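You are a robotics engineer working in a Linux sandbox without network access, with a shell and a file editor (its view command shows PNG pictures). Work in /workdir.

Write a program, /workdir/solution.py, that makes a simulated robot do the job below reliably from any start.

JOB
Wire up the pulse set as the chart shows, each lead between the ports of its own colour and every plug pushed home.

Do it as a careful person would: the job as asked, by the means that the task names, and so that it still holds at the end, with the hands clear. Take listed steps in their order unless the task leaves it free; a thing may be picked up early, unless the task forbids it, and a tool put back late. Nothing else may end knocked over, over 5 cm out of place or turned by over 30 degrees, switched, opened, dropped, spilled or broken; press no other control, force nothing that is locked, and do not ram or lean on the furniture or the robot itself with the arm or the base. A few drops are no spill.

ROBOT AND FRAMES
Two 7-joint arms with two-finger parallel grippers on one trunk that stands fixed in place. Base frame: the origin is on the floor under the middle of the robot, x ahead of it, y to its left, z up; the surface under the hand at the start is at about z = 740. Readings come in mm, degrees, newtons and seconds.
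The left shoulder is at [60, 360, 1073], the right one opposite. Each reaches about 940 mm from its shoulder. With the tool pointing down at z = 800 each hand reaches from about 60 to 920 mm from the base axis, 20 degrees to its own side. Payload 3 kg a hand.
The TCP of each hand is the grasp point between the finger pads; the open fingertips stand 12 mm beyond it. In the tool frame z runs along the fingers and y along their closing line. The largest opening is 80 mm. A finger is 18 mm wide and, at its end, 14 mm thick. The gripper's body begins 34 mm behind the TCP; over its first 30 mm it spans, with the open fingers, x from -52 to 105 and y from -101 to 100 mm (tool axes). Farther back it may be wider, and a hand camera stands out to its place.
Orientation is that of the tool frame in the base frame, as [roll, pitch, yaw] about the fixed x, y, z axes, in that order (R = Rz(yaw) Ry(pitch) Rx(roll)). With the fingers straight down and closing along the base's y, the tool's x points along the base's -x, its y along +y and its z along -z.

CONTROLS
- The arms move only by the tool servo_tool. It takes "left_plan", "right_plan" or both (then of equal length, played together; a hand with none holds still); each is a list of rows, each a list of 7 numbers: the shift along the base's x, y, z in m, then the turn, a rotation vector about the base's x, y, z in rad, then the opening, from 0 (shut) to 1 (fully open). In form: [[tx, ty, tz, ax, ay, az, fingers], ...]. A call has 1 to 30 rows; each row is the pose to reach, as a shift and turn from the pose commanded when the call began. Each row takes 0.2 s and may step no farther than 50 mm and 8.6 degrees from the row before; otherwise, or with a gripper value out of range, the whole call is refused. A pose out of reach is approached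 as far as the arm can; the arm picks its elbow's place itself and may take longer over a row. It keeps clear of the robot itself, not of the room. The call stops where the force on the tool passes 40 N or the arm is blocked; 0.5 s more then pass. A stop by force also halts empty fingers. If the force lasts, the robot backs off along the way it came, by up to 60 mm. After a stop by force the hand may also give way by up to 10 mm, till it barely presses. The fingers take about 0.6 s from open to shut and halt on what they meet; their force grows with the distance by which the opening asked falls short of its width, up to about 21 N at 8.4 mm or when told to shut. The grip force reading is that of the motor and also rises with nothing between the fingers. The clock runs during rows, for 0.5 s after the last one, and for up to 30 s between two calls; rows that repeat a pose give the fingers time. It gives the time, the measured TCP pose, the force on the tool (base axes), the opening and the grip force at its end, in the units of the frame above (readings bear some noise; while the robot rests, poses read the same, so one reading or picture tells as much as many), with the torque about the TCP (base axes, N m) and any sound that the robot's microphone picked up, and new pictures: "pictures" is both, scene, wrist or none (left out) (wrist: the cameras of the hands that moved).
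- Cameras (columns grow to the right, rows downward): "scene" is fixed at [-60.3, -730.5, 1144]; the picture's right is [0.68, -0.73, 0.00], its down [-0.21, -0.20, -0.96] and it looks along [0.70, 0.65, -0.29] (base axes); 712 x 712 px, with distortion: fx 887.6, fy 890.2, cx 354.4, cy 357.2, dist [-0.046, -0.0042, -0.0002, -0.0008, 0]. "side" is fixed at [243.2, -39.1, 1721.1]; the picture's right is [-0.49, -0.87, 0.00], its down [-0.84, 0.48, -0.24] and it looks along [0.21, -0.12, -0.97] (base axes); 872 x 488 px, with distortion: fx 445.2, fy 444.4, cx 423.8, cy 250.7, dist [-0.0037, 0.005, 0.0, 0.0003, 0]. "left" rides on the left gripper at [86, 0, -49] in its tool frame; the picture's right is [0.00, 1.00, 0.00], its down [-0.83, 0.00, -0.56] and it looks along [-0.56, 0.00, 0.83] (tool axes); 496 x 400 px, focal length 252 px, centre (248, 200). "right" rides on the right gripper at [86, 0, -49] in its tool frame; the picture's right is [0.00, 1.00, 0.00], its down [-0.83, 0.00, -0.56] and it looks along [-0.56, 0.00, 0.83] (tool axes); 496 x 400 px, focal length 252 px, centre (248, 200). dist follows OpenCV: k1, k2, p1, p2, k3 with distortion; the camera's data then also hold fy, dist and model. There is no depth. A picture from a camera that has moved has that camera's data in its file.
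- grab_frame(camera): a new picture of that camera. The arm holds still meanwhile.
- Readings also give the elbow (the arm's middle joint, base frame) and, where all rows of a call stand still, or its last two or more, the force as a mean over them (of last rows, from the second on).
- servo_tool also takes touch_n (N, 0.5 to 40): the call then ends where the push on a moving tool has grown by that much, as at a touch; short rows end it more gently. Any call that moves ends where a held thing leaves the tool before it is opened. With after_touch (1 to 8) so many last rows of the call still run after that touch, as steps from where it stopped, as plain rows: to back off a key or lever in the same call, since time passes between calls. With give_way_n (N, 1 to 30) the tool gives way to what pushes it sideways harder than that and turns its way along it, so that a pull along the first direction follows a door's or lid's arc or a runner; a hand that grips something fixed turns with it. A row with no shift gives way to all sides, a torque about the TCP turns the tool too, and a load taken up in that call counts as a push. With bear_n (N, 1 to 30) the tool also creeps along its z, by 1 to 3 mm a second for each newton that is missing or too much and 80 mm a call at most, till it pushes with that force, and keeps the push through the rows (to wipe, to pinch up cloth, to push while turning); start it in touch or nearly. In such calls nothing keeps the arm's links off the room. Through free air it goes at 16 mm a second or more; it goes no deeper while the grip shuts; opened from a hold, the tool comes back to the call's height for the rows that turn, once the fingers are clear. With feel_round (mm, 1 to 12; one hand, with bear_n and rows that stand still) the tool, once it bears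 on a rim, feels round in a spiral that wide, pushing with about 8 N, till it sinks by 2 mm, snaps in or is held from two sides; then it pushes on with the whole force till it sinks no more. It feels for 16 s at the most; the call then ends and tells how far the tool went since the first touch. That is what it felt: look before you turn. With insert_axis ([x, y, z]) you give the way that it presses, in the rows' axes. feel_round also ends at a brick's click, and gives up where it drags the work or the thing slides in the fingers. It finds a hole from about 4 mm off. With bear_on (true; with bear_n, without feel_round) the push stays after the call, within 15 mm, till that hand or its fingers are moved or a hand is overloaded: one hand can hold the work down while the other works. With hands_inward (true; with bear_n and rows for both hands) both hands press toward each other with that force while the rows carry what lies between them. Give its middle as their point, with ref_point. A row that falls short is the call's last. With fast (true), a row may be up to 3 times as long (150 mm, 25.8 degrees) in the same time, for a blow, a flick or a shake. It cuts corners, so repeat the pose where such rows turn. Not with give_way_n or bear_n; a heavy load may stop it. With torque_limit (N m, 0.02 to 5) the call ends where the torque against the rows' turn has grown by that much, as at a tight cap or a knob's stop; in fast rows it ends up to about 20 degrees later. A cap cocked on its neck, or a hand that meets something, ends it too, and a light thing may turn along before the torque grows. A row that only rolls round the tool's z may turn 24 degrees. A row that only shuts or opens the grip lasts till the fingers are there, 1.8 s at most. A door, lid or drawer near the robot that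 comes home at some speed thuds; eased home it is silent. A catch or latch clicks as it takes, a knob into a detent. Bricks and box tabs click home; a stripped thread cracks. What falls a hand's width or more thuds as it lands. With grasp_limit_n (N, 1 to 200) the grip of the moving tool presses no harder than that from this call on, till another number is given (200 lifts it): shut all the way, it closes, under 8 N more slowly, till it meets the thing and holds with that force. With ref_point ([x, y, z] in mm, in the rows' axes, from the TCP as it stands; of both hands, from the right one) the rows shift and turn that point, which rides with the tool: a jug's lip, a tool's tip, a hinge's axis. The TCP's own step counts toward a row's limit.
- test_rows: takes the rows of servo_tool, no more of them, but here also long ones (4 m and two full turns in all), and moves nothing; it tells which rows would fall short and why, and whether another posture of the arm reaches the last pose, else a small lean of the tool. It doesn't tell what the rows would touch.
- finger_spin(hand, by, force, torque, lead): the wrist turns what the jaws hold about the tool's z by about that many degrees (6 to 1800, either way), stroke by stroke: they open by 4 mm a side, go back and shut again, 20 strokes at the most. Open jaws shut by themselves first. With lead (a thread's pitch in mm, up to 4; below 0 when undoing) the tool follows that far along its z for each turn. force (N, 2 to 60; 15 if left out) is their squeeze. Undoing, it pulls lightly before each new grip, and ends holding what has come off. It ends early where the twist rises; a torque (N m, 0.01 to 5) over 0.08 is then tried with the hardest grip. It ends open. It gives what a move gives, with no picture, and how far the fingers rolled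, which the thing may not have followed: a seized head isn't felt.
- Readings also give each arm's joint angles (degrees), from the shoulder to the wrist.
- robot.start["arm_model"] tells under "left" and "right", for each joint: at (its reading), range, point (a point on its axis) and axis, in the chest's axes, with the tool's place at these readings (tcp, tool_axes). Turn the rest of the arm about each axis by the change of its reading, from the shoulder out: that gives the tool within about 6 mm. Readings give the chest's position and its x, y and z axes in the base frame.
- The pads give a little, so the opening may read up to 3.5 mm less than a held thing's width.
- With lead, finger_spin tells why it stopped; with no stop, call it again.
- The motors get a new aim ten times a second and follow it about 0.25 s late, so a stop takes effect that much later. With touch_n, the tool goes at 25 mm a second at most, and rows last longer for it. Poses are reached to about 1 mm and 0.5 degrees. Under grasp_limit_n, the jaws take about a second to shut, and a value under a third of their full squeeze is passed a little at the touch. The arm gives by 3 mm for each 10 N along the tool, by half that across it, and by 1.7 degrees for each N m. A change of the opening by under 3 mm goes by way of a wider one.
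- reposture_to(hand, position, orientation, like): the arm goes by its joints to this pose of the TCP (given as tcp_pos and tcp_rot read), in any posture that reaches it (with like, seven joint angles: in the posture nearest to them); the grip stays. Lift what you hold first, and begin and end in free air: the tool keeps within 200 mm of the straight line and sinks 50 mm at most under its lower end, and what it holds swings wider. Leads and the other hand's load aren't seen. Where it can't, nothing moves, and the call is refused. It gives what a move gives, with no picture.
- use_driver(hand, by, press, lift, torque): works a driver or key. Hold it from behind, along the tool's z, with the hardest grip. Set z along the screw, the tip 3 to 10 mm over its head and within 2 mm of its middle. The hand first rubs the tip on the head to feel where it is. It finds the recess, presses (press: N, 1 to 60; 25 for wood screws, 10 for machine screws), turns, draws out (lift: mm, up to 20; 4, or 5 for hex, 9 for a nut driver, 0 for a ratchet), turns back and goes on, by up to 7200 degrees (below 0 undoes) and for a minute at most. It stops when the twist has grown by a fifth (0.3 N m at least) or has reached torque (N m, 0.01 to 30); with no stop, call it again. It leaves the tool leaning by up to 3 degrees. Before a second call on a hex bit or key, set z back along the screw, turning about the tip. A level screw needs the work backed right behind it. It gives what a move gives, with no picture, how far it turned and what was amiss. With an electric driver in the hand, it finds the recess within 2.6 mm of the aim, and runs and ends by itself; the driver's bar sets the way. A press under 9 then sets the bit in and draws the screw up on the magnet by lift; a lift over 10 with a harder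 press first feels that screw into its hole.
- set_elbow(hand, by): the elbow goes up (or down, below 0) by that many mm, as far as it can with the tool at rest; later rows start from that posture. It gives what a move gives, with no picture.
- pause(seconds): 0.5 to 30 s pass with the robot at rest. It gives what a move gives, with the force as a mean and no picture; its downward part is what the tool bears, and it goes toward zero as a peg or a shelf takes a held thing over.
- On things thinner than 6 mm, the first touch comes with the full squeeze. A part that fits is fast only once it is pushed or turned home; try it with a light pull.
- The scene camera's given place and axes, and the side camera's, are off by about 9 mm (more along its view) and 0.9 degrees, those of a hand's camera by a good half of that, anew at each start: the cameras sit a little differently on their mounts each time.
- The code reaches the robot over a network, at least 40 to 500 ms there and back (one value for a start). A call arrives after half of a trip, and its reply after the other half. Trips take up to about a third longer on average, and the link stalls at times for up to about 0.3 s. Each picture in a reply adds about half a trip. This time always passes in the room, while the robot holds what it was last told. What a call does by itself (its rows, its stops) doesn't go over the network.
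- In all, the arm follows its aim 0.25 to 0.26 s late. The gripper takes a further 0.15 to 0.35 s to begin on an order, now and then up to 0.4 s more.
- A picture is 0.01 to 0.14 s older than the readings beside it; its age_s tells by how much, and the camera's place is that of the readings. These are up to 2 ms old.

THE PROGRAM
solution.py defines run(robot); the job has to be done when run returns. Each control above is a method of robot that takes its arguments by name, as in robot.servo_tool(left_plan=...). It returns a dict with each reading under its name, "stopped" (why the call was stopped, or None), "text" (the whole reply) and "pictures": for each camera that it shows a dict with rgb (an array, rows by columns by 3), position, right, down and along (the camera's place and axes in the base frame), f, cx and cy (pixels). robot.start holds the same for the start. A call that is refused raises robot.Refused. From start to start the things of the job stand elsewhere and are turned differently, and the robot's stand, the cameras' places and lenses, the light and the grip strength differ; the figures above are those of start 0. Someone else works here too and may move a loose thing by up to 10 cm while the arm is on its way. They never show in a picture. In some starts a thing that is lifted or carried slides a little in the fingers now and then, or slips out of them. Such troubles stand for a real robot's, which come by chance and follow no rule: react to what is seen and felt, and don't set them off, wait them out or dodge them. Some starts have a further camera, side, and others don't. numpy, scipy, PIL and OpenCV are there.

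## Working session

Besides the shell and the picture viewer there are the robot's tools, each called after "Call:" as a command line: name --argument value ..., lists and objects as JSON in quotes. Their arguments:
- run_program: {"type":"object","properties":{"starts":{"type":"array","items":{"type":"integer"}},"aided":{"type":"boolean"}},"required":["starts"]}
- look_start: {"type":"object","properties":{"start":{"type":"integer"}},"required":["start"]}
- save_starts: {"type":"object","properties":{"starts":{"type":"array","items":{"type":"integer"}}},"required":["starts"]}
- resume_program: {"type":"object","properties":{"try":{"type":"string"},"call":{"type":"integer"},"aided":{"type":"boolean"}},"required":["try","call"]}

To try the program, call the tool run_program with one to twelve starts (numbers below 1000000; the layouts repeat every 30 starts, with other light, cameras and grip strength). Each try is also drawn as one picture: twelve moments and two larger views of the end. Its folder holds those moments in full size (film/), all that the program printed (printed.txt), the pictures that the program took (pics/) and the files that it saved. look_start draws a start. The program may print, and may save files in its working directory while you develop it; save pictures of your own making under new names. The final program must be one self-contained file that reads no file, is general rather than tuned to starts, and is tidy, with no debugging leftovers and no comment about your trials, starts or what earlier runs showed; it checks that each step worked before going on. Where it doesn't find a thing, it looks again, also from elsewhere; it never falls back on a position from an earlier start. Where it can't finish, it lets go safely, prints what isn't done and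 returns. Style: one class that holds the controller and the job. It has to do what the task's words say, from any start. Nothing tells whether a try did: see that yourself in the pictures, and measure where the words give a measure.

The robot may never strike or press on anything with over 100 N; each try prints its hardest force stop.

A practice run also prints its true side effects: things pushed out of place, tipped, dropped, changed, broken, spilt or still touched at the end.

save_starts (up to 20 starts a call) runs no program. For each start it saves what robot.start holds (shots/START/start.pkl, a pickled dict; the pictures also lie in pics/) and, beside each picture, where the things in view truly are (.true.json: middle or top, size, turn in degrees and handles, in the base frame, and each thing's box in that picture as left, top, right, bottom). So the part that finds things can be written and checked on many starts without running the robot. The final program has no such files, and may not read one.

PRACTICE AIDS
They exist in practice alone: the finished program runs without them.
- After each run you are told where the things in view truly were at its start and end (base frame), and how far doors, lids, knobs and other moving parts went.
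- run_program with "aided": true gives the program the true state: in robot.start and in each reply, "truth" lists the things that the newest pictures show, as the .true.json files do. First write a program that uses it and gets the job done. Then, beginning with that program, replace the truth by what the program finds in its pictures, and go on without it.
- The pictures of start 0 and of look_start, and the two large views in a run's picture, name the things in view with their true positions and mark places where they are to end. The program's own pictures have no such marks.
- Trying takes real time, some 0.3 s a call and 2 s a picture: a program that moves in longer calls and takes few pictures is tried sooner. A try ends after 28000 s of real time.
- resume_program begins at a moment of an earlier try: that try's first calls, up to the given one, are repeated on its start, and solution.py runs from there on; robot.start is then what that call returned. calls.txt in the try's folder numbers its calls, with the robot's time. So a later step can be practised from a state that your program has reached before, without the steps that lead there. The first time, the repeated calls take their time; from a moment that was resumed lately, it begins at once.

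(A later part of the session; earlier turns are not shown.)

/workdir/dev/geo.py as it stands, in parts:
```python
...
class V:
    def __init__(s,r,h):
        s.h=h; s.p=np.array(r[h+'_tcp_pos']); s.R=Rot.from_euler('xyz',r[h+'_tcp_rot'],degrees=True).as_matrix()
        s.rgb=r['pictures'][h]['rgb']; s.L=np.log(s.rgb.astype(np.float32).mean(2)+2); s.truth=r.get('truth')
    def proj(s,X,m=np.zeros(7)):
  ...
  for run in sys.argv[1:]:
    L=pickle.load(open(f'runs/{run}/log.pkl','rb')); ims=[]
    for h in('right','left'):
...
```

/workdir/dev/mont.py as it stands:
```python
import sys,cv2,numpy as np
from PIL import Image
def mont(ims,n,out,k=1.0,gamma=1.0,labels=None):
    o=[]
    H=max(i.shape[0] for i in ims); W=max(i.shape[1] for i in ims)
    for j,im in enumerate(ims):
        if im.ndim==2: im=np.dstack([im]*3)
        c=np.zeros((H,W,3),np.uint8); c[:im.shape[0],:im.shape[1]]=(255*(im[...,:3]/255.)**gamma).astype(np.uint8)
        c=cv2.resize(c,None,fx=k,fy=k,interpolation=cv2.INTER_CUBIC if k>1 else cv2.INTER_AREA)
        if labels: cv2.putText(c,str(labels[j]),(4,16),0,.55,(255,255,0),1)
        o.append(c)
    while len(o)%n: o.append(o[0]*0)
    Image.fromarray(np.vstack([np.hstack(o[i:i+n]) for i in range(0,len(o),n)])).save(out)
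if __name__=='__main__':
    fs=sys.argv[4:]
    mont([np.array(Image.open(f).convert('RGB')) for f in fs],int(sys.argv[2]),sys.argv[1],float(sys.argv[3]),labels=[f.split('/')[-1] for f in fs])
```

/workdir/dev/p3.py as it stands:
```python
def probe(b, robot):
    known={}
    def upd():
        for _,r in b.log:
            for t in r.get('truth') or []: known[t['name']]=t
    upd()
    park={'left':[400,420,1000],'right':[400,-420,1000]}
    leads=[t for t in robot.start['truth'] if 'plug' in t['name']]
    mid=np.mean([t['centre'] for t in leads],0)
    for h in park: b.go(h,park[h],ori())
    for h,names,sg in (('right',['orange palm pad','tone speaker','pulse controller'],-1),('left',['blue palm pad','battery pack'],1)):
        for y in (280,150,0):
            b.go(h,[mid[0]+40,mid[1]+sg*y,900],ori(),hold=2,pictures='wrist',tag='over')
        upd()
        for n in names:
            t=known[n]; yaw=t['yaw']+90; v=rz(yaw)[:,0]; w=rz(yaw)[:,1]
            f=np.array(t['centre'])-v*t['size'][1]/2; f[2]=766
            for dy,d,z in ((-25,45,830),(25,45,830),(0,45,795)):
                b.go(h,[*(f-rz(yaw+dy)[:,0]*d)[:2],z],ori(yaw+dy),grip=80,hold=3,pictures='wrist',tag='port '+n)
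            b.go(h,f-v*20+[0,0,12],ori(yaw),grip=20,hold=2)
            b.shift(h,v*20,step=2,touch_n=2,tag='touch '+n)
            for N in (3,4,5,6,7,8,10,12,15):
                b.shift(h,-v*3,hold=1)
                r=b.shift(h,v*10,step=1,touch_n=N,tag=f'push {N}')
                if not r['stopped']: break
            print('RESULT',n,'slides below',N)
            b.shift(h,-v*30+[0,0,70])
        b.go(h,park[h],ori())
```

View /workdir/dev/z.png

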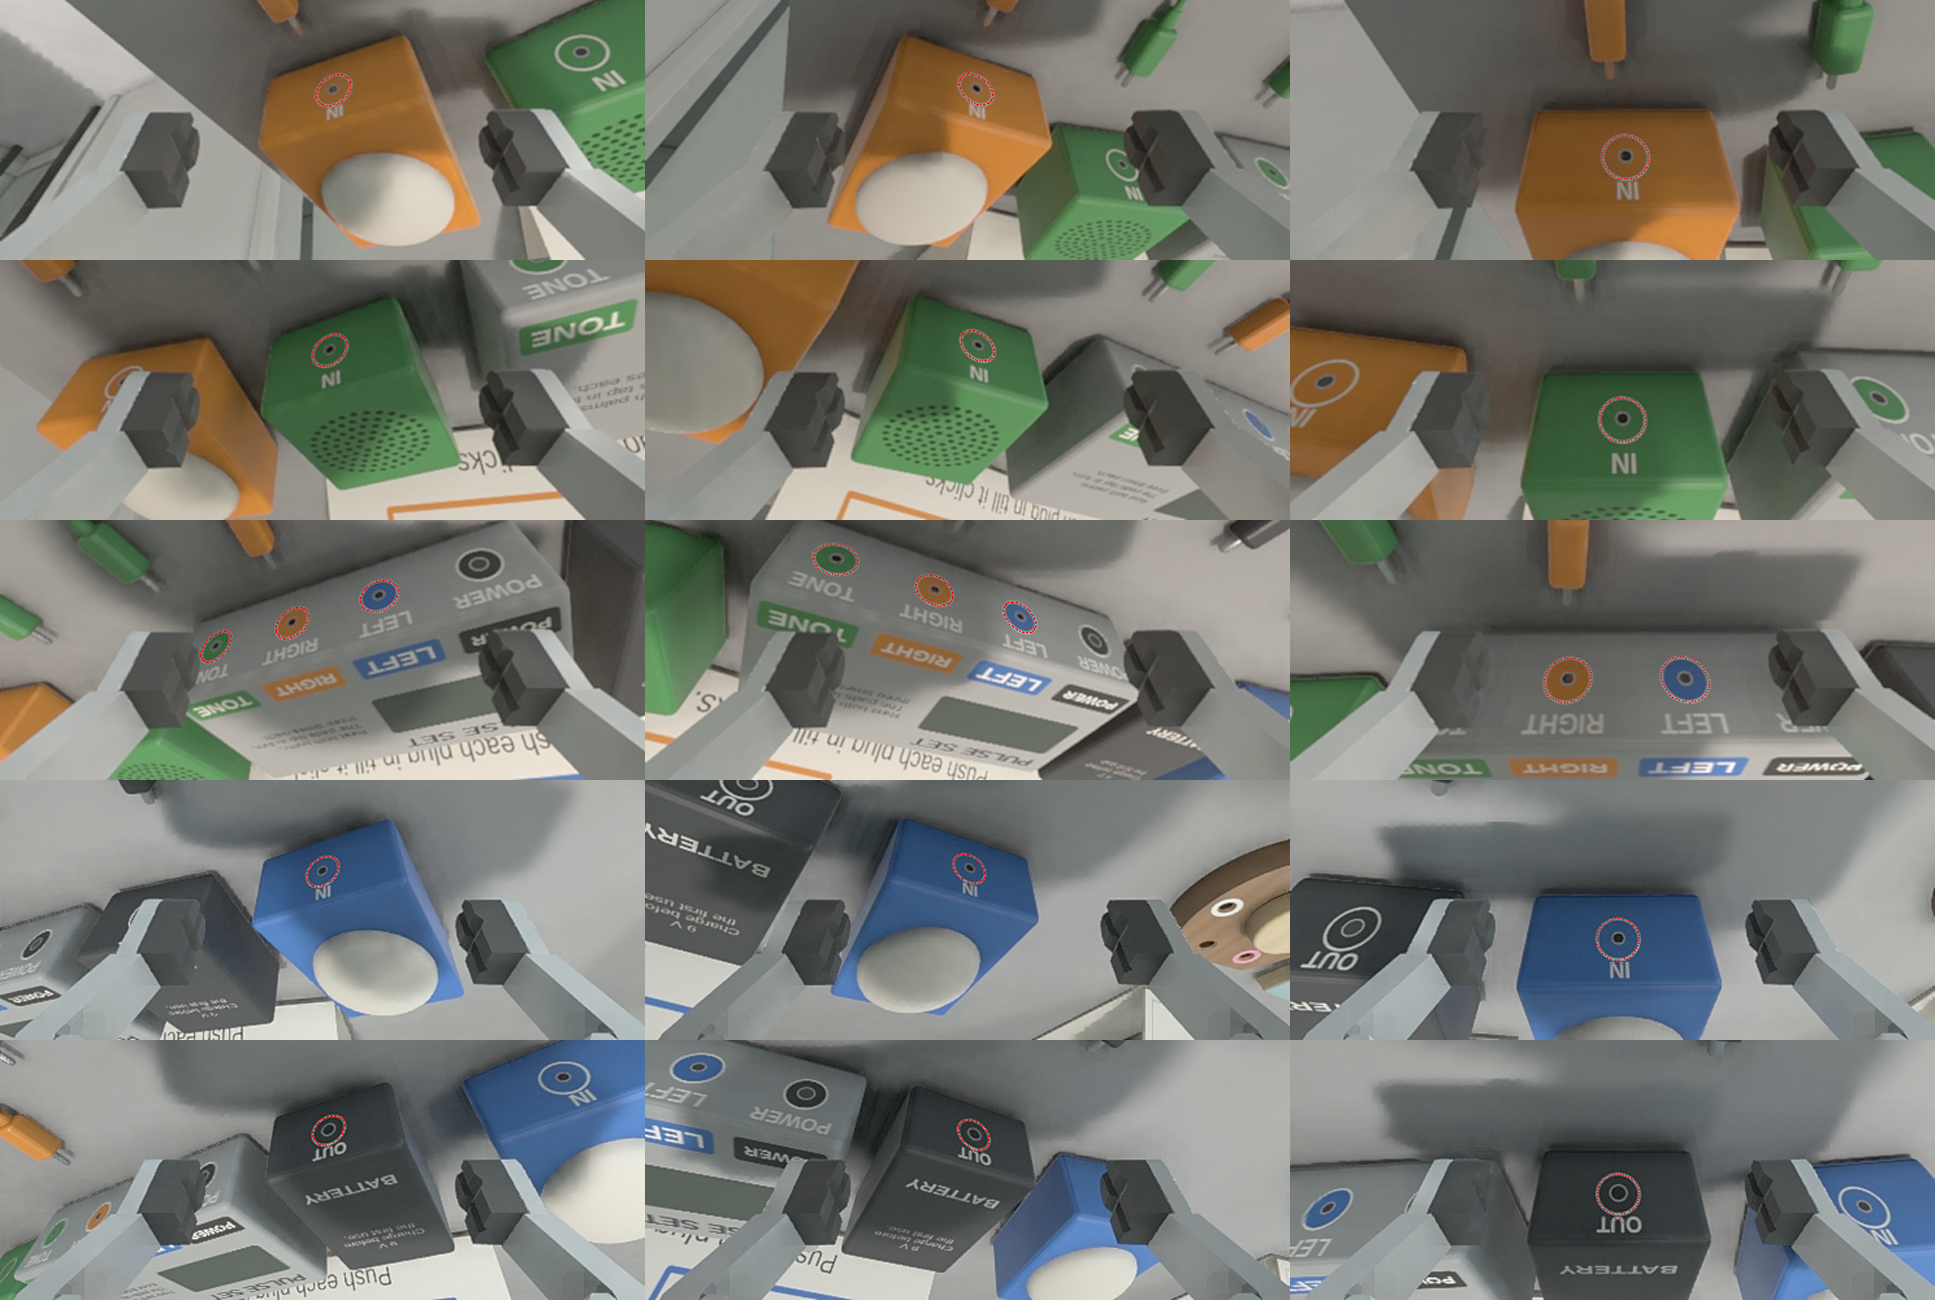

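```bash
cd /workdir; cat > dev/v1.py <<'E'
"""Wires up the pulse set: four leads, eight plugs, each pushed in till it clicks."""
from types import SimpleNamespace

import cv2
import numpy as np
from scipy import ndimage
from scipy.optimize import least_squares
from scipy.spatial.transform import Rotation

HANDS = {"left": 1, "right": -1}
COLOURS = ("black", "blue", "orange", "green")
CHANNEL = {"orange": 0, "green": 1, "blue": 2}
X, Y, UP = np.eye(3)

TABLE = 740.0
PORT_Z = TABLE + 26.0
RING = 9.05
PORT_PITCH = 46.0
REST_Z = TABLE + 6.5
GRIP_Z = TABLE + 17.0
SAFE_Z = TABLE + 80.0
BODY = np.array([15.0, 6.5, 6.5])
PIN = {"black": 10.0, "blue": 14.0, "orange": 14.0, "green": 14.0}

FINGERS_DOWN = np.diag([-1.0, 1.0, -1.0])
CAMERA_PLACE = np.array([86.0, 0.0, -49.0])
CAMERA_AXES = Rotation.from_matrix([[0, -0.8268, -0.5625], [1, 0, 0], [0, -0.5625, 0.8268]]).as_matrix()


def turn(yaw, pitch=0.0, roll=0.0):
    return Rotation.from_euler("xyz", [roll, pitch, yaw], degrees=True).as_matrix()


def upright(yaw, pitch=0.0):
    return turn(yaw, pitch) @ FINGERS_DOWN


def heading(yaw):
    return np.array([np.cos(np.radians(yaw)), np.sin(np.radians(yaw)), 0.0])


def wrap(angle):
    return (angle + 180.0) % 360.0 - 180.0


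def unit(vector):
    return vector / np.linalg.norm(vector, axis=-1, keepdims=True)


def at_height(point, z):
    return np.array([point[0], point[1], z])


def make_view(reply, hand, mount):
    picture = reply["pictures"][hand]
    rgb = picture["rgb"].astype(np.float32) + 2.0
    tint = (rgb / rgb.mean(axis=2, keepdims=True))[::4, ::4].reshape(-1, 3)
    spread = np.ptp(tint, axis=1)
    rgb /= np.median(tint[spread <= max(0.4, np.percentile(spread, 20))], axis=0)
    view = SimpleNamespace(
        hand=hand, rgb=rgb, log=np.log(rgb), f=picture["f"],
        centre=np.array([picture["cx"], picture["cy"]]) - 0.5,
        pos=np.array(reply[hand + "_tcp_pos"]), rot=turn(*reply[hand + "_tcp_rot"][::-1]))
    return place_camera(view, mount)


def place_camera(view, mount):
    view.eye = view.pos + view.rot @ (CAMERA_PLACE + mount[:3])
    view.axes = view.rot @ CAMERA_AXES @ Rotation.from_rotvec(mount[3:6], degrees=True).as_matrix()
    return view


def project(view, points):
    local = (points - view.eye) @ view.axes
    return local[..., :2] / np.maximum(local[..., 2:], 1.0) * view.f + view.centre


def rays(view, pixels):
    flat = (pixels - view.centre) / view.f
    return np.concatenate([flat, np.ones_like(flat[..., :1])], axis=-1) @ view.axes.T


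def on_plane(view, pixels, point, normal):
    ray = rays(view, pixels)
    return view.eye + ray * ((point - view.eye) @ normal / (ray @ normal))[..., None]


def in_picture(view, pixels, margin=2):
    return np.all(np.abs(pixels - view.centre) < view.centre - margin, axis=-1)


def sample(image, pixels):
    if image.ndim == 3:
        return np.stack([sample(image[..., k], pixels) for k in range(3)], axis=-1)
    return ndimage.map_coordinates(image, [pixels[..., 1], pixels[..., 0]], order=1, mode="nearest")


def purity(log, colour):
    k = CHANNEL[colour]
    return log[..., k] - np.maximum(log[..., k - 1], log[..., k - 2])


def hue_of(log):
    strength, colour = max((np.percentile(purity(log, c), 30), c) for c in CHANNEL)
    if strength > 0.22:
        return colour
    return "black" if np.percentile(np.ptp(log, axis=-1), 70) < 0.25 else None


def spokes(yaw, count):
    angle = np.linspace(0, 2 * np.pi, count, endpoint=False)[:, None]
    return np.cos(angle) * heading(yaw + 90) + np.sin(angle) * UP


def ring_candidates(view):
    white = cv2.GaussianBlur(view.log.min(axis=2), (0, 0), 0.6)
    grid = np.dstack(np.meshgrid(*map(np.arange, white.shape[::-1]))).astype(np.float32)
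    slope = -unit(rays(view, grid))[..., 2]
    centres = on_plane(view, grid, PORT_Z * UP, UP)
    usable = (slope > 0.15) & (slope < 0.9) & (np.linalg.norm(centres - view.eye, axis=2) < 400)
    step = [(project(view, centres + axis) - grid).astype(np.float32) for axis in np.eye(3)]
    yaws = np.arange(-60, 61, 15)
    scores = []
    for yaw in yaws:
        ridge = []
        for spoke in spokes(yaw, 12).astype(np.float32):
            along = sum(s * k for s, k in zip(step, spoke))
            inner, line, outer = (cv2.remap(white, grid + along * r, None, cv2.INTER_LINEAR,
                                            borderMode=cv2.BORDER_REPLICATE) for r in (6.2, RING, 11.6))
            ridge.append(np.clip(np.minimum(line - inner, line - outer + 0.15), -0.3, 0.4))
        scores.append(np.mean(ridge, axis=0) - np.std(ridge, axis=0))
    best = np.where(usable, np.max(scores, axis=0), -1)
    which = np.argmax(scores, axis=0)
    peaks = np.argwhere((best > 0.04) & (best == ndimage.maximum_filter(best, 11)))
    peaks = sorted(map(tuple, peaks), key=lambda p: -best[p])[:16]
    return [(centres[p], float(yaws[which[p]])) for p in peaks]


def ring_misfit(view, pixels, centre, yaw):
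    return np.linalg.norm(on_plane(view, pixels, centre, heading(yaw)) - centre, axis=1) - RING


def fit_ring(view, centre, yaw, yaw_known=20.0, hidden=None):
    white = view.rgb.min(axis=2)
    first = yaw
    for reach in (2.2, 1.5, 1.2):
        radii = RING + np.arange(-reach, reach + 0.01, 0.05)
        directions = spokes(yaw, 48)
        grid = project(view, centre + directions[:, None] * radii[:, None])
        profile = ndimage.gaussian_filter1d(sample(white, grid), 6, axis=1, mode="nearest")
        peak = profile.argmax(axis=1)
        pixels = grid[np.arange(len(peak)), peak]
        inner = sample(white, project(view, centre + directions * 6.2))
        good = (peak > 2) & (peak < len(radii) - 3) & (profile.max(axis=1) > 1.2 * inner) & in_picture(view, pixels)
        if hidden is not None:
            good &= ~hidden(pixels)
        if good.sum() < 9:
            return None
        pixels = pixels[good]

        def misfit(q):
            return np.r_[ring_misfit(view, pixels, at_height(q, PORT_Z), q[2]) - q[3],
                         0.3 * (q[2] - first) / yaw_known, 1.5 * q[3]]

        fit = least_squares(misfit, [centre[0], centre[1], yaw, 0.0], loss="cauchy", f_scale=0.3)
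        centre, yaw = at_height(fit.x, PORT_Z), fit.x[2]
    distance = np.linalg.norm(centre - view.eye)
    close = np.abs(fit.fun[:-2]) < 0.0028 * distance
    return SimpleNamespace(pos=centre, yaw=yaw, pixels=pixels[close], share=close.sum() / 48,
                           distance=distance, swell=fit.x[3], view=view)


def name_ring(view, ring):
    directions = spokes(ring.yaw, 24)
    inner, outer = (sample(view.log, project(view, ring.pos + directions * r)) for r in (6.0, 12.5))
    outer = outer[directions[:, 2] < 0.6]
    colour, around = hue_of(inner), hue_of(outer)
    lighter = np.median(outer.min(axis=1)) - np.median(inner.min(axis=1))
    if colour and around == "black" and lighter > 0.35:
        return colour, "controller"
    if colour and around == colour and abs(lighter) < 0.35:
        return colour, "box"
    return None


def find_ports(view):
    found = {}
    for centre, yaw in ring_candidates(view):
        ring = fit_ring(view, centre, yaw)
        if ring and ring.share > 0.7 and -0.5 < ring.swell < 0.9:
            name = name_ring(view, ring)
            if name and name not in found:
                found[name] = ring
    return found


def fit_mount(sightings, mount):
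    names = sorted({name for name, _ in sightings})
    first = [next([*r.pos[:2], r.yaw] for n, r in sightings if n == name) for name in names]

    def misfits(q):
        out = []
        for name, ring in sightings:
            x, y, yaw = q[6:].reshape(-1, 3)[names.index(name)]
            off = ring_misfit(place_camera(ring.view, q), ring.pixels, np.array([x, y, PORT_Z]), yaw)
            out.append((off - 0.7 * off.mean()) * 150 / ring.distance)
        return out

    fit = least_squares(lambda q: np.concatenate([*misfits(q), q[:3] / 8, q[3:6] / 0.8]),
                        np.r_[mount, np.ravel(first)], loss="soft_l1", f_scale=0.3)
    return fit.x[:6], max(np.sqrt(np.mean(m ** 2)) for m in misfits(fit.x))
E
cat > dev/t_ring.py <<'E'
import sys,time; sys.path.insert(0,'dev')
import pickle
from v1 import *
from mont import mont
BOX={'black':'battery pack','blue':'blue palm pad','orange':'orange palm pad','green':'tone speaker'}
def true_port(truth,name):
    n='pulse controller' if name[1]=='controller' else BOX[name[0]]
    for t in truth or []:
        if t['name']==n:
            yaw=t['yaw']+90; f=np.array(t['centre'])-heading(yaw)*t['size'][1]/2
            if name[1]=='controller': f+=heading(yaw+90)*(69-46*COLOURS.index(name[0]))
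            return at_height(f,PORT_Z),yaw
if __name__=='__main__':
  for run in sys.argv[1:]:
    L=pickle.load(open(f'runs/{run}/log.pkl','rb'))
    for h in HANDS:
        S=[]
        for tag,r in L:
            if h in r['pictures']:
                t=time.time(); v=make_view(r,h,np.zeros(6)); f=find_ports(v)
                print(h,tag,round(time.time()-t,2))
                for n,g in f.items():
                    tp=true_port(r['truth'],n)
                    print('     ',n,'d',int(g.distance),'share',round(g.share,2),'swell',round(g.swell,2),None if tp is None else ((g.pos-tp[0])[:2].round(1),round(g.yaw-tp[1],1)))
E
python3 dev/t_ring.py 006_start0
```

```text
left start 1.32
      ('black', 'box') d 375 share 0.73 swell -0.06 (array([-0.8,  1.5]), np.float64(-0.3))
left over 1.42
      ('black', 'box') d 257 share 0.92 swell -0.12 (array([-2.4,  2. ]), np.float64(0.1))
      ('blue', 'box') d 258 share 0.96 swell -0.12 (array([-2.4,  0.1]), np.float64(-0.3))
      ('black', 'controller') d 314 share 1.0 swell 0.09 None
left over 1.44
      ('blue', 'box') d 288 share 1.0 swell -0.13 (array([-2.8, -1.5]), np.float64(0.6))
      ('green', 'controller') d 325 share 0.98 swell 0.01 (array([-2.4,  2. ]), np.float64(-2.1))
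      ('orange', 'controller') d 295 share 0.96 swell 0.14 (array([-2.4,  1.5]), np.float64(-2.0))
      ('blue', 'controller') d 270 share 0.98 swell 0.17 (array([-2.5,  1.1]), np.float64(-1.8))
left over 1.34
      ('green', 'box') d 268 share 1.0 swell -0.15 (array([-2.3,  2.8]), np.float64(0.2))
      ('black', 'box') d 285 share 0.96 swell -0.23 (array([-3.5, -1.1]), np.float64(0.2))
      ('green', 'controller') d 255 share 1.0 swell 0.07 (array([-2.7,  0.9]), np.float64(-1.4))
left port blue palm pad 1.18
      ('blue', 'box') d 167 share 1.0 swell -0.23 (array([-4.2,  1.2]), np.float64(0.6))
      ('black', 'box') d 194 share 1.0 swell -0.26 (array([-3.5,  4.5]), np.float64(-0.4))
left port blue palm pad 1.23
      ('black', 'box') d 137 share 0.98 swell -0.27 (array([-3.2,  0.6]), np.float64(-0.0))
      ('blue', 'box') d 172 share 1.0 swell -0.22 (array([-3.5, -2.6]), np.float64(0.5))
left port blue palm pad 1.46
      ('blue', 'box') d 147 share 1.0 swell -0.27 (array([-5.6, -1.2]), np.float64(0.3))
      ('black', 'box') d 141 share 0.81 swell -0.32 (array([-5.3,  3.2]), np.float64(-0.1))
left port battery pack 1.36
      ('blue', 'box') d 204 share 0.98 swell -0.21 (array([-5.6, -0.7]), np.float64(-0.2))
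      ('black', 'box') d 168 share 1.0 swell -0.2 (array([-4.2,  2.9]), np.float64(0.1))
left port battery pack 1.22
      ('black', 'box') d 170 share 0.98 swell -0.2 (array([-4.3, -0.8]), np.float64(-0.1))
      ('blue', 'box') d 256 share 1.0 swell -0.16 (array([-4.5, -3.3]), np.float64(0.4))
      ('black', 'controller') d 174 share 1.0 swell -0.09 (array([-4.4,  0.7]), np.float64(-0.5))
left port battery pack 1.05
      ('black', 'box') d 147 share 0.96 swell -0.25 (array([-5.7,  1.1]), np.float64(0.1))
right start 1.05
right over 1.38
      ('green', 'controller') d 324 share 0.92 swell 0.25 None
right over 1.49
      ('green', 'box') d 218 share 0.94 swell -0.19 (array([ 3.5, -0.5]), np.float64(-0.2))
      ('blue', 'controller') d 298 share 0.98 swell 0.27 (array([ 3.1, -4.2]), np.float64(4.1))
      ('orange', 'controller') d 277 share 1.0 swell 0.41 (array([ 3.1, -3.6]), np.float64(3.6))
      ('black', 'controller') d 324 share 0.85 swell 0.31 (array([ 3.1, -4.9]), np.float64(4.1))
      ('green', 'controller') d 262 share 0.92 swell 0.37 (array([ 2.9, -2.6]), np.float64(1.5))
right over 1.41
      ('green', 'box') d 255 share 0.96 swell -0.25 (array([2.9, 3.4]), np.float64(0.0))
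      ('black', 'box') d 288 share 0.9 swell -0.19 (array([ 3.4, -2.8]), np.float64(-0.3))
      ('green', 'controller') d 252 share 0.98 swell 0.33 (array([2.4, 0.8]), np.float64(-2.5))
right port orange palm pad 1.47
      ('orange', 'box') d 175 share 0.96 swell -0.3 (array([ 0.9, -0.5]), np.float64(-0.6))
      ('green', 'box') d 144 share 1.0 swell -0.26 (array([ 3.6, -5.3]), np.float64(0.1))
right port orange palm pad 1.41
right port orange palm pad 1.44
      ('orange', 'box') d 151 share 0.98 swell -0.44 (array([-1. , -0.2]), np.float64(-0.4))
right port tone speaker 1.39
      ('green', 'box') d 173 share 1.0 swell -0.32 (array([ 0.9, -1.4]), np.float64(-0.2))
      ('orange', 'controller') d 199 share 1.0 swell -0.04 (array([ 0.1, -6. ]), np.float64(1.4))
      ('green', 'controller') d 197 share 1.0 swell -0.02 (array([-0.1, -4.5]), np.float64(0.8))
right port tone speaker 1.4
      ('green', 'box') d 171 share 1.0 swell -0.28 (array([1.8, 0.2]), np.float64(-0.2))
      ('orange', 'box') d 248 share 1.0 swell -0.32 (array([-2.2,  4.6]), np.float64(-0.2))
      ('green', 'controller') d 233 share 1.0 swell 0.03 (array([ 0.3, -3. ]), np.float64(1.7))
      ('black', 'controller') d 309 share 1.0 swell -0.02 (array([ 1. , -6.8]), np.float64(5.4))
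      ('blue', 'controller') d 279 share 0.71 swell 0.04 (array([ 0.9, -5.8]), np.float64(4.9))
right port tone speaker 1.53
      ('green', 'box') d 152 share 1.0 swell -0.46 (array([-1. , -0.5]), np.float64(0.0))
      ('orange', 'controller') d 213 share 1.0 swell -0.24 (array([-2.6, -7.1]), np.float64(2.1))
right port pulse controller 1.53
      ('blue', 'controller') d 167 share 1.0 swell -0.05 (array([ 1.2, -2.2]), np.float64(0.2))
      ('black', 'controller') d 164 share 1.0 swell -0.04 (array([ 1.3, -3.7]), np.float64(0.9))
      ('orange', 'controller') d 181 share 1.0 swell -0.03 (array([ 1. , -0.5]), np.float64(-1.0))
      ('green', 'controller') d 204 share 0.98 swell -0.01 (array([0.9, 1.3]), np.float64(-2.5))
      ('green', 'box') d 240 share 1.0 swell -0.39 (array([1.3, 5.6]), np.float64(-0.4))
right port pulse controller 1.44
      ('green', 'controller') d 166 share 1.0 swell -0.06 (array([1.3, 2.2]), np.float64(-0.1))
      ('blue', 'controller') d 181 share 1.0 swell -0.08 (array([ 1.4, -1. ]), np.float64(0.9))
      ('orange', 'controller') d 168 share 1.0 swell 0.01 (array([1.3, 0.6]), np.float64(0.5))
      ('black', 'controller') d 203 share 1.0 swell 0.1 (array([ 1.4, -2.4]), np.float64(2.3))
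right port pulse controller 1.35
      ('blue', 'controller') d 155 share 1.0 swell -0.22 (array([-0.2, -2.2]), np.float64(0.8))
      ('orange', 'controller') d 155 share 1.0 swell -0.17 (array([-0.4, -0. ]), np.float64(-0.7))
```

```bash
cd /workdir; cat > dev/t_ring2.py <<'E'
import sys,time; sys.path.insert(0,'dev')
import pickle
from v1 import *
from t_ring import true_port
from mont import mont
ims=[];lab=[];tot=0
for run in sys.argv[1:]:
    L=pickle.load(open(f'runs/{run}/log.pkl','rb'))
    for i,(tag,r) in enumerate(L):
        for h in HANDS:
            if h in r['pictures'] and i:
                v=make_view(r,h,np.zeros(6)); C=ring_candidates(v)
                for name in [(c,k) for c in COLOURS for k in('box','controller')]:
                    tp=true_port(r['truth'],name)
                    if tp is None: continue
                    uv=project(v,tp[0]); d=np.linalg.norm(tp[0]-v.eye)
                    if not in_picture(v,uv,15) or d>350: continue
                    tot+=1
                    c=[c for c in C if np.linalg.norm(c[0]-tp[0])<12]
                    why=None
                    if not c: why='nocand'
                    else:
                        g=fit_ring(v,*c[0])
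                        if not g: why='nofit'
                        elif not(g.share>.7 and -.7<g.swell<.9): why=f'sh{g.share:.2f} sw{g.swell:.2f}'
                        elif name_ring(v,g)!=name: why=f'name {name_ring(v,g)}'
                    if why:
                        im=cv2.getRectSubPix(v.rgb,(60,60),tuple(map(float,uv))); ims.append(np.clip(im*220/np.percentile(im,95),0,255).astype(np.uint8)); lab.append(f'{i} {why}')
print(tot,len(ims))
mont(ims,8,'dev/z.png',3.5,.8,lab)
E
python3 dev/t_ring2.py 006_start0 006_start7
```

```text
153 53
```

View /workdir/dev/z.png

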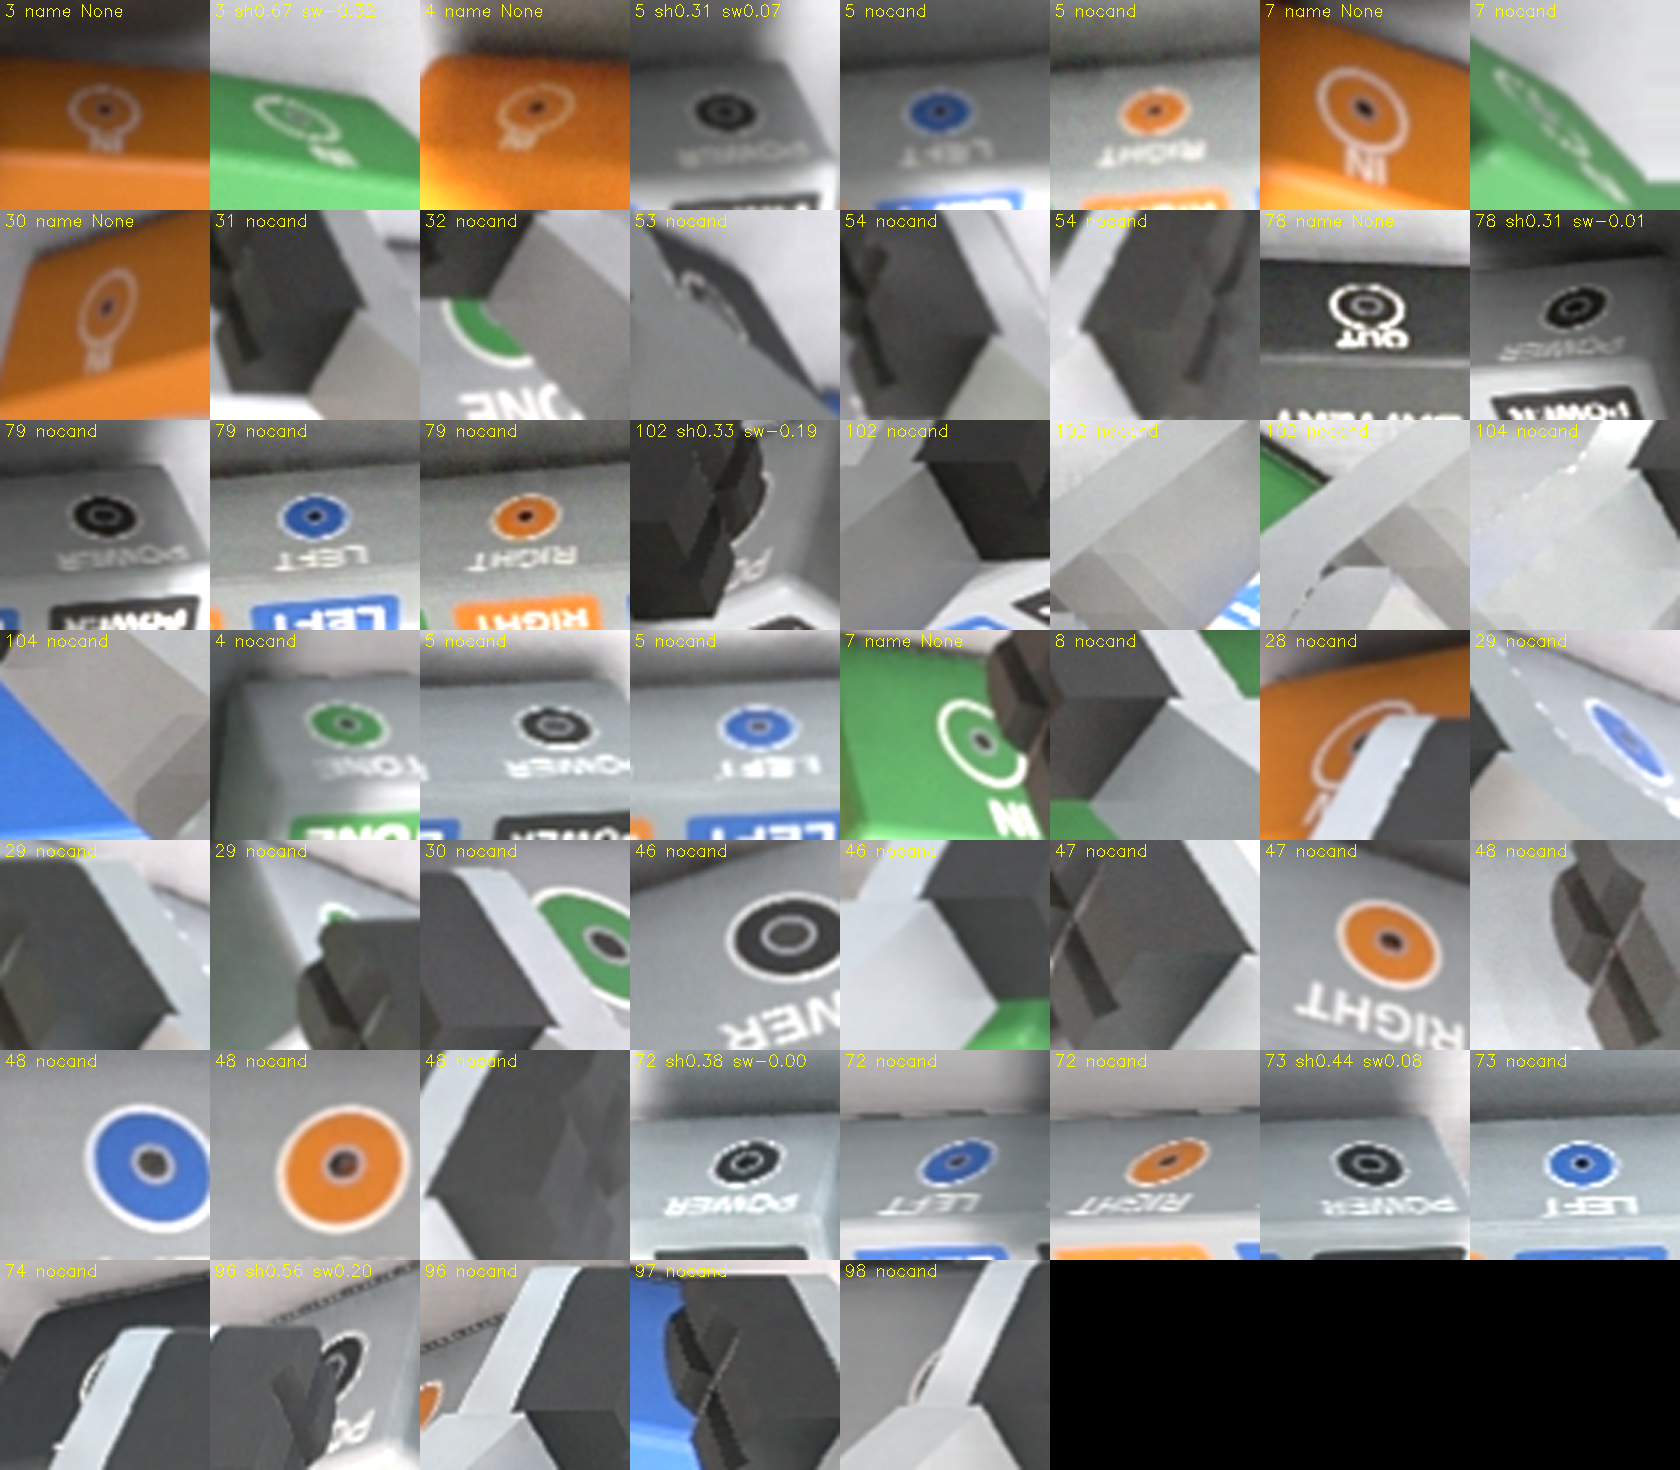

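```bash
cd /workdir; python3 - <<'E'
s=open('dev/v1.py').read()
a=s.index("            inner, line, outer = (cv2.remap"); b=s.index("        scores.append(np.mean(ridge")
s=s[:a]+"""            inner, line = (cv2.remap(white, grid + along * r, None, cv2.INTER_LINEAR,
                                     borderMode=cv2.BORDER_REPLICATE) for r in (6.5, 9.2))
            ridge.append(np.tanh(1.5 * (line - inner)))
"""+s[b:]
s=s.replace("(best > 0.04)","(best > 0.08)").replace("[:16]","[:20]")
a=s.index("    for reach in (2.2, 1.5, 1.2):"); b=s.index("        if hidden is not None:")
s=s[:a]+"""    for reach in (2.4, 1.6, 1.3):
        directions = spokes(yaw, 48)
        inner, outer = (sample(white, project(view, centre + directions * r)) for r in (6.0, 12.0))
        if on_grey is None:
            on_grey = np.median(outer / inner) > 1.3
        radius = DISC if on_grey else RING
        radii = radius + np.arange(-reach, reach + 0.01, 0.05)
        grid = project(view, centre + directions[:, None] * radii[:, None])
        shades = sample(white, grid)
        peak = ndimage.gaussian_filter1d(shades, 6, axis=1, order=int(on_grey), mode="nearest").argmax(axis=1)
        pixels = grid[np.arange(len(peak)), peak]
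        good = (peak > 2) & (peak < len(radii) - 3) & (shades.max(axis=1) > 1.2 * inner) & in_picture(view, pixels)
"""+s[b:]
s=s.replace("def fit_ring(view, centre, yaw, yaw_known=20.0, hidden=None):","def fit_ring(view, centre, yaw, yaw_known=20.0, on_grey=None, hidden=None):")
s=s.replace("RING = 9.05\n","RING = 9.05\nDISC = 8.4\n")
s=s.replace("def ring_misfit(view, pixels, centre, yaw):","def ring_radii(view, pixels, centre, yaw):").replace("- centre, axis=1) - RING","- centre, axis=1)")
s=s.replace("ring_misfit(view, pixels, at_height(q, PORT_Z), q[2]) - q[3]","ring_radii(view, pixels, at_height(q, PORT_Z), q[2]) - radius - q[3]")
s=s.replace("swell=fit.x[3], view=view","swell=fit.x[3], radius=radius, view=view")
s=s.replace("off = ring_misfit(place_camera(ring.view, q), ring.pixels, np.array([x, y, PORT_Z]), yaw)","off = ring_radii(place_camera(ring.view, q), ring.pixels, np.array([x, y, PORT_Z]), yaw) - ring.radius")
s=s.replace("and abs(lighter) < 0.35:","and -0.8 < lighter < 0.25:").replace("-0.5 < ring.swell < 0.9","abs(ring.swell) < 1.1")
open('dev/v1.py','w').write(s)
E
sed -i 's/tp\[0\])<12/tp[0])<20/; s/-.7<g.swell<.9/abs(g.swell)<1.1/' dev/t_ring2.py; python3 dev/t_ring2.py 006_start0 006_start7
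cat > dev/t_cal.py <<'E'
import sys,time; sys.path.insert(0,'dev')
import pickle
from v1 import *
from t_ring import true_port
for run in sys.argv[1:]:
    L=pickle.load(open(f'runs/{run}/log.pkl','rb'))
    for h in HANDS:
        G={}
        for tag,r in L:
            if h in r['pictures'] and tag.startswith('port'):
                G.setdefault(tag,[]).extend(find_ports(make_view(r,h,np.zeros(6))).items())
        for t,S in G.items():
            m,w=fit_mount(S,np.zeros(6)); print(run,h,t,len(S),m.round(2),round(w,2))
        for tag,r in L:
            if h in r['pictures'] and tag.startswith('port'):
                for n,g in find_ports(make_view(r,h,m)).items():
                    tp=true_port(r['truth'],n)
                    if tp and g.distance<200: print('     ',n,'d',int(g.distance),'share',round(g.share,2),'swell',round(g.swell,2),(g.pos-tp[0])[:2].round(1),round(g.yaw-tp[1],1))
E
python3 dev/t_cal.py 006_start0 006_start7
```

```text
153 30
006_start0 left port blue palm pad 6 [-3.54  0.38 -3.5   0.66 -0.14 -0.12] 0.12
006_start0 left port battery pack 6 [-3.46 -0.13 -2.79  0.48  0.05  0.03] 0.11
      ('black', 'box') d 197 share 1.0 swell -0.11 [0.2 1.8] -0.5
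      ('blue', 'box') d 169 share 1.0 swell -0.06 [ 0.1 -0. ] 0.6
      ('black', 'box') d 140 share 0.98 swell -0.05 [0.3 1.5] 0.0
      ('blue', 'box') d 174 share 1.0 swell -0.06 [ 0.1 -0.1] 0.6
      ('blue', 'box') d 151 share 1.0 swell -0.05 [-0.2 -0.3] 0.3
      ('black', 'box') d 145 share 0.85 swell -0.06 [-0.2  1.6] -0.2
      ('black', 'box') d 170 share 1.0 swell -0.04 [-0.2  0.9] 0.0
      ('black', 'controller') d 177 share 1.0 swell -0.03 [-0.1  0.9] 0.4
      ('black', 'box') d 150 share 1.0 swell -0.04 [-0.2  0.9] 0.2
006_start0 right port orange palm pad 5 [ 6.7   0.88 -4.35 -0.07 -0.16 -0.13] 0.23
006_start0 right port tone speaker 12 [ 6.11  0.3  -2.6  -0.3  -0.01 -0.17] 13.56
006_start0 right port pulse controller 11 [ 5.32  0.62 -3.28 -0.04 -0.12 -0.13] 0.15
      ('orange', 'box') d 181 share 0.96 swell -0.05 [-0.   0.3] -0.6
      ('green', 'box') d 148 share 1.0 swell -0.02 [ 0.8 -0.8] 0.1
      ('orange', 'box') d 179 share 1.0 swell -0.53 [0.1 0.2] -1.3
      ('orange', 'box') d 158 share 1.0 swell -0.07 [-0.5  0.2] -0.2
      ('green', 'box') d 179 share 1.0 swell -0.05 [ 0.2 -0.2] -0.1
      ('green', 'box') d 176 share 1.0 swell -0.03 [0.4 0.1] -0.1
      ('green', 'box') d 159 share 1.0 swell -0.08 [-0.5 -0.1] 0.0
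      ('black', 'controller') d 169 share 1.0 swell -0.35 [-0.1 -0.9] -0.0
      ('blue', 'controller') d 172 share 1.0 swell -0.42 [ 0.  -0.8] 0.7
      ('orange', 'controller') d 187 share 1.0 swell -0.43 [ 0.2 -0.5] 1.3
      ('orange', 'controller') d 173 share 1.0 swell -0.39 [ 0.3 -0.5] 0.1
      ('green', 'controller') d 171 share 1.0 swell -0.32 [ 0.4 -0.2] 0.6
      ('blue', 'controller') d 187 share 1.0 swell -0.5 [ 0.1 -0.8] -1.1
      ('orange', 'controller') d 162 share 1.0 swell -0.19 [ 0.4 -0.5] 0.7
      ('blue', 'controller') d 161 share 1.0 swell -0.24 [ 0.2 -0.8] -0.3
006_start7 left port blue palm pad 6 [ 5.07 -2.49  0.12 -0.46  0.1   0.22] 0.13
006_start7 left port battery pack 11 [-0.83 -2.83  2.26  0.03 -0.01 -0.42] 36.15
      ('blue', 'box') d 169 share 1.0 swell -0.16 [ 0.7 -1.1] 0.1
      ('black', 'box') d 166 share 1.0 swell -0.07 [2.5 3.7] -0.3
      ('blue', 'box') d 172 share 1.0 swell -0.21 [ 0.8 -0.1] 0.5
      ('black', 'box') d 177 share 0.98 swell -0.21 [1.2 4.4] -0.4
      ('blue', 'box') d 150 share 0.98 swell -0.31 [-0.8 -0.5] 0.5
      ('black', 'box') d 171 share 1.0 swell -0.17 [ 1.2 -0.1] -0.5
      ('blue', 'box') d 180 share 1.0 swell -0.19 [ 0.6 -3.7] -0.1
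      ('black', 'controller') d 170 share 1.0 swell -0.05 [2.4 2.6] 0.2
      ('blue', 'controller') d 185 share 1.0 swell 0.02 [3. 3.] 0.5
      ('black', 'box') d 173 share 0.98 swell -0.14 [1.3 1. ] -1.0
      ('black', 'box') d 150 share 0.98 swell -0.28 [0.  0.9] -0.4
      ('blue', 'box') d 192 share 0.98 swell -0.41 [-2.4 -5.4] -0.1
006_start7 right port orange palm pad 5 [-4.92 -4.62  4.48  0.01 -0.02  0.05] 0.12
006_start7 right port tone speaker 9 [-6.35 -4.6   4.8   0.21  0.06  0.17] 0.22
006_start7 right port pulse controller 10 [-6.74 -5.25  4.83  0.25  0.17  0.2 ] 0.12
      ('orange', 'box') d 164 share 1.0 swell 0.02 [ 0.5 -0.8] 0.3
      ('green', 'box') d 186 share 1.0 swell 0.02 [-0.  -0.3] 0.7
      ('orange', 'box') d 165 share 1.0 swell 0.01 [ 0.7 -0.5] 0.1
      ('orange', 'box') d 143 share 1.0 swell -0.0 [ 0.3 -0.8] 0.3
      ('green', 'controller') d 153 share 1.0 swell -0.04 [-0.9  0.2] -0.7
      ('green', 'box') d 163 share 1.0 swell -0.0 [-0.  -0.5] 0.6
      ('orange', 'box') d 148 share 1.0 swell 0.02 [ 0.8 -0.2] 0.6
      ('green', 'box') d 166 share 1.0 swell -0.01 [ 0.4 -0.3] 0.6
      ('orange', 'box') d 160 share 0.9 swell -0.01 [ 0.4 -0. ] 0.6
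      ('green', 'box') d 144 share 1.0 swell 0.01 [ 0.2 -0.4] 0.7
      ('green', 'controller') d 166 share 0.81 swell 0.04 [-0.7  0.8] -2.9
      ('black', 'controller') d 159 share 1.0 swell -0.07 [0.2 0.8] -0.4
      ('blue', 'controller') d 160 share 1.0 swell -0.11 [-0.   0.5] 0.4
      ('orange', 'controller') d 173 share 1.0 swell -0.12 [-0.2  0.5] 1.2
      ('green', 'controller') d 196 share 1.0 swell -0.09 [-0.3  0.4] 1.7
      ('orange', 'controller') d 157 share 1.0 swell -0.1 [-0.2  0.5] -0.7
      ('green', 'controller') d 154 share 1.0 swell -0.07 [-0.3  0.5] -0.0
      ('blue', 'controller') d 173 share 1.0 swell -0.15 [-0.   0.5] -1.1
      ('black', 'controller') d 199 share 1.0 swell -0.25 [0.1 0.7] -1.3
      ('orange', 'controller') d 143 share 1.0 swell 0.01 [-0.2  0.5] -0.0
      ('blue', 'controller') d 145 share 1.0 swell -0.01 [0.  0.5] -0.8
```

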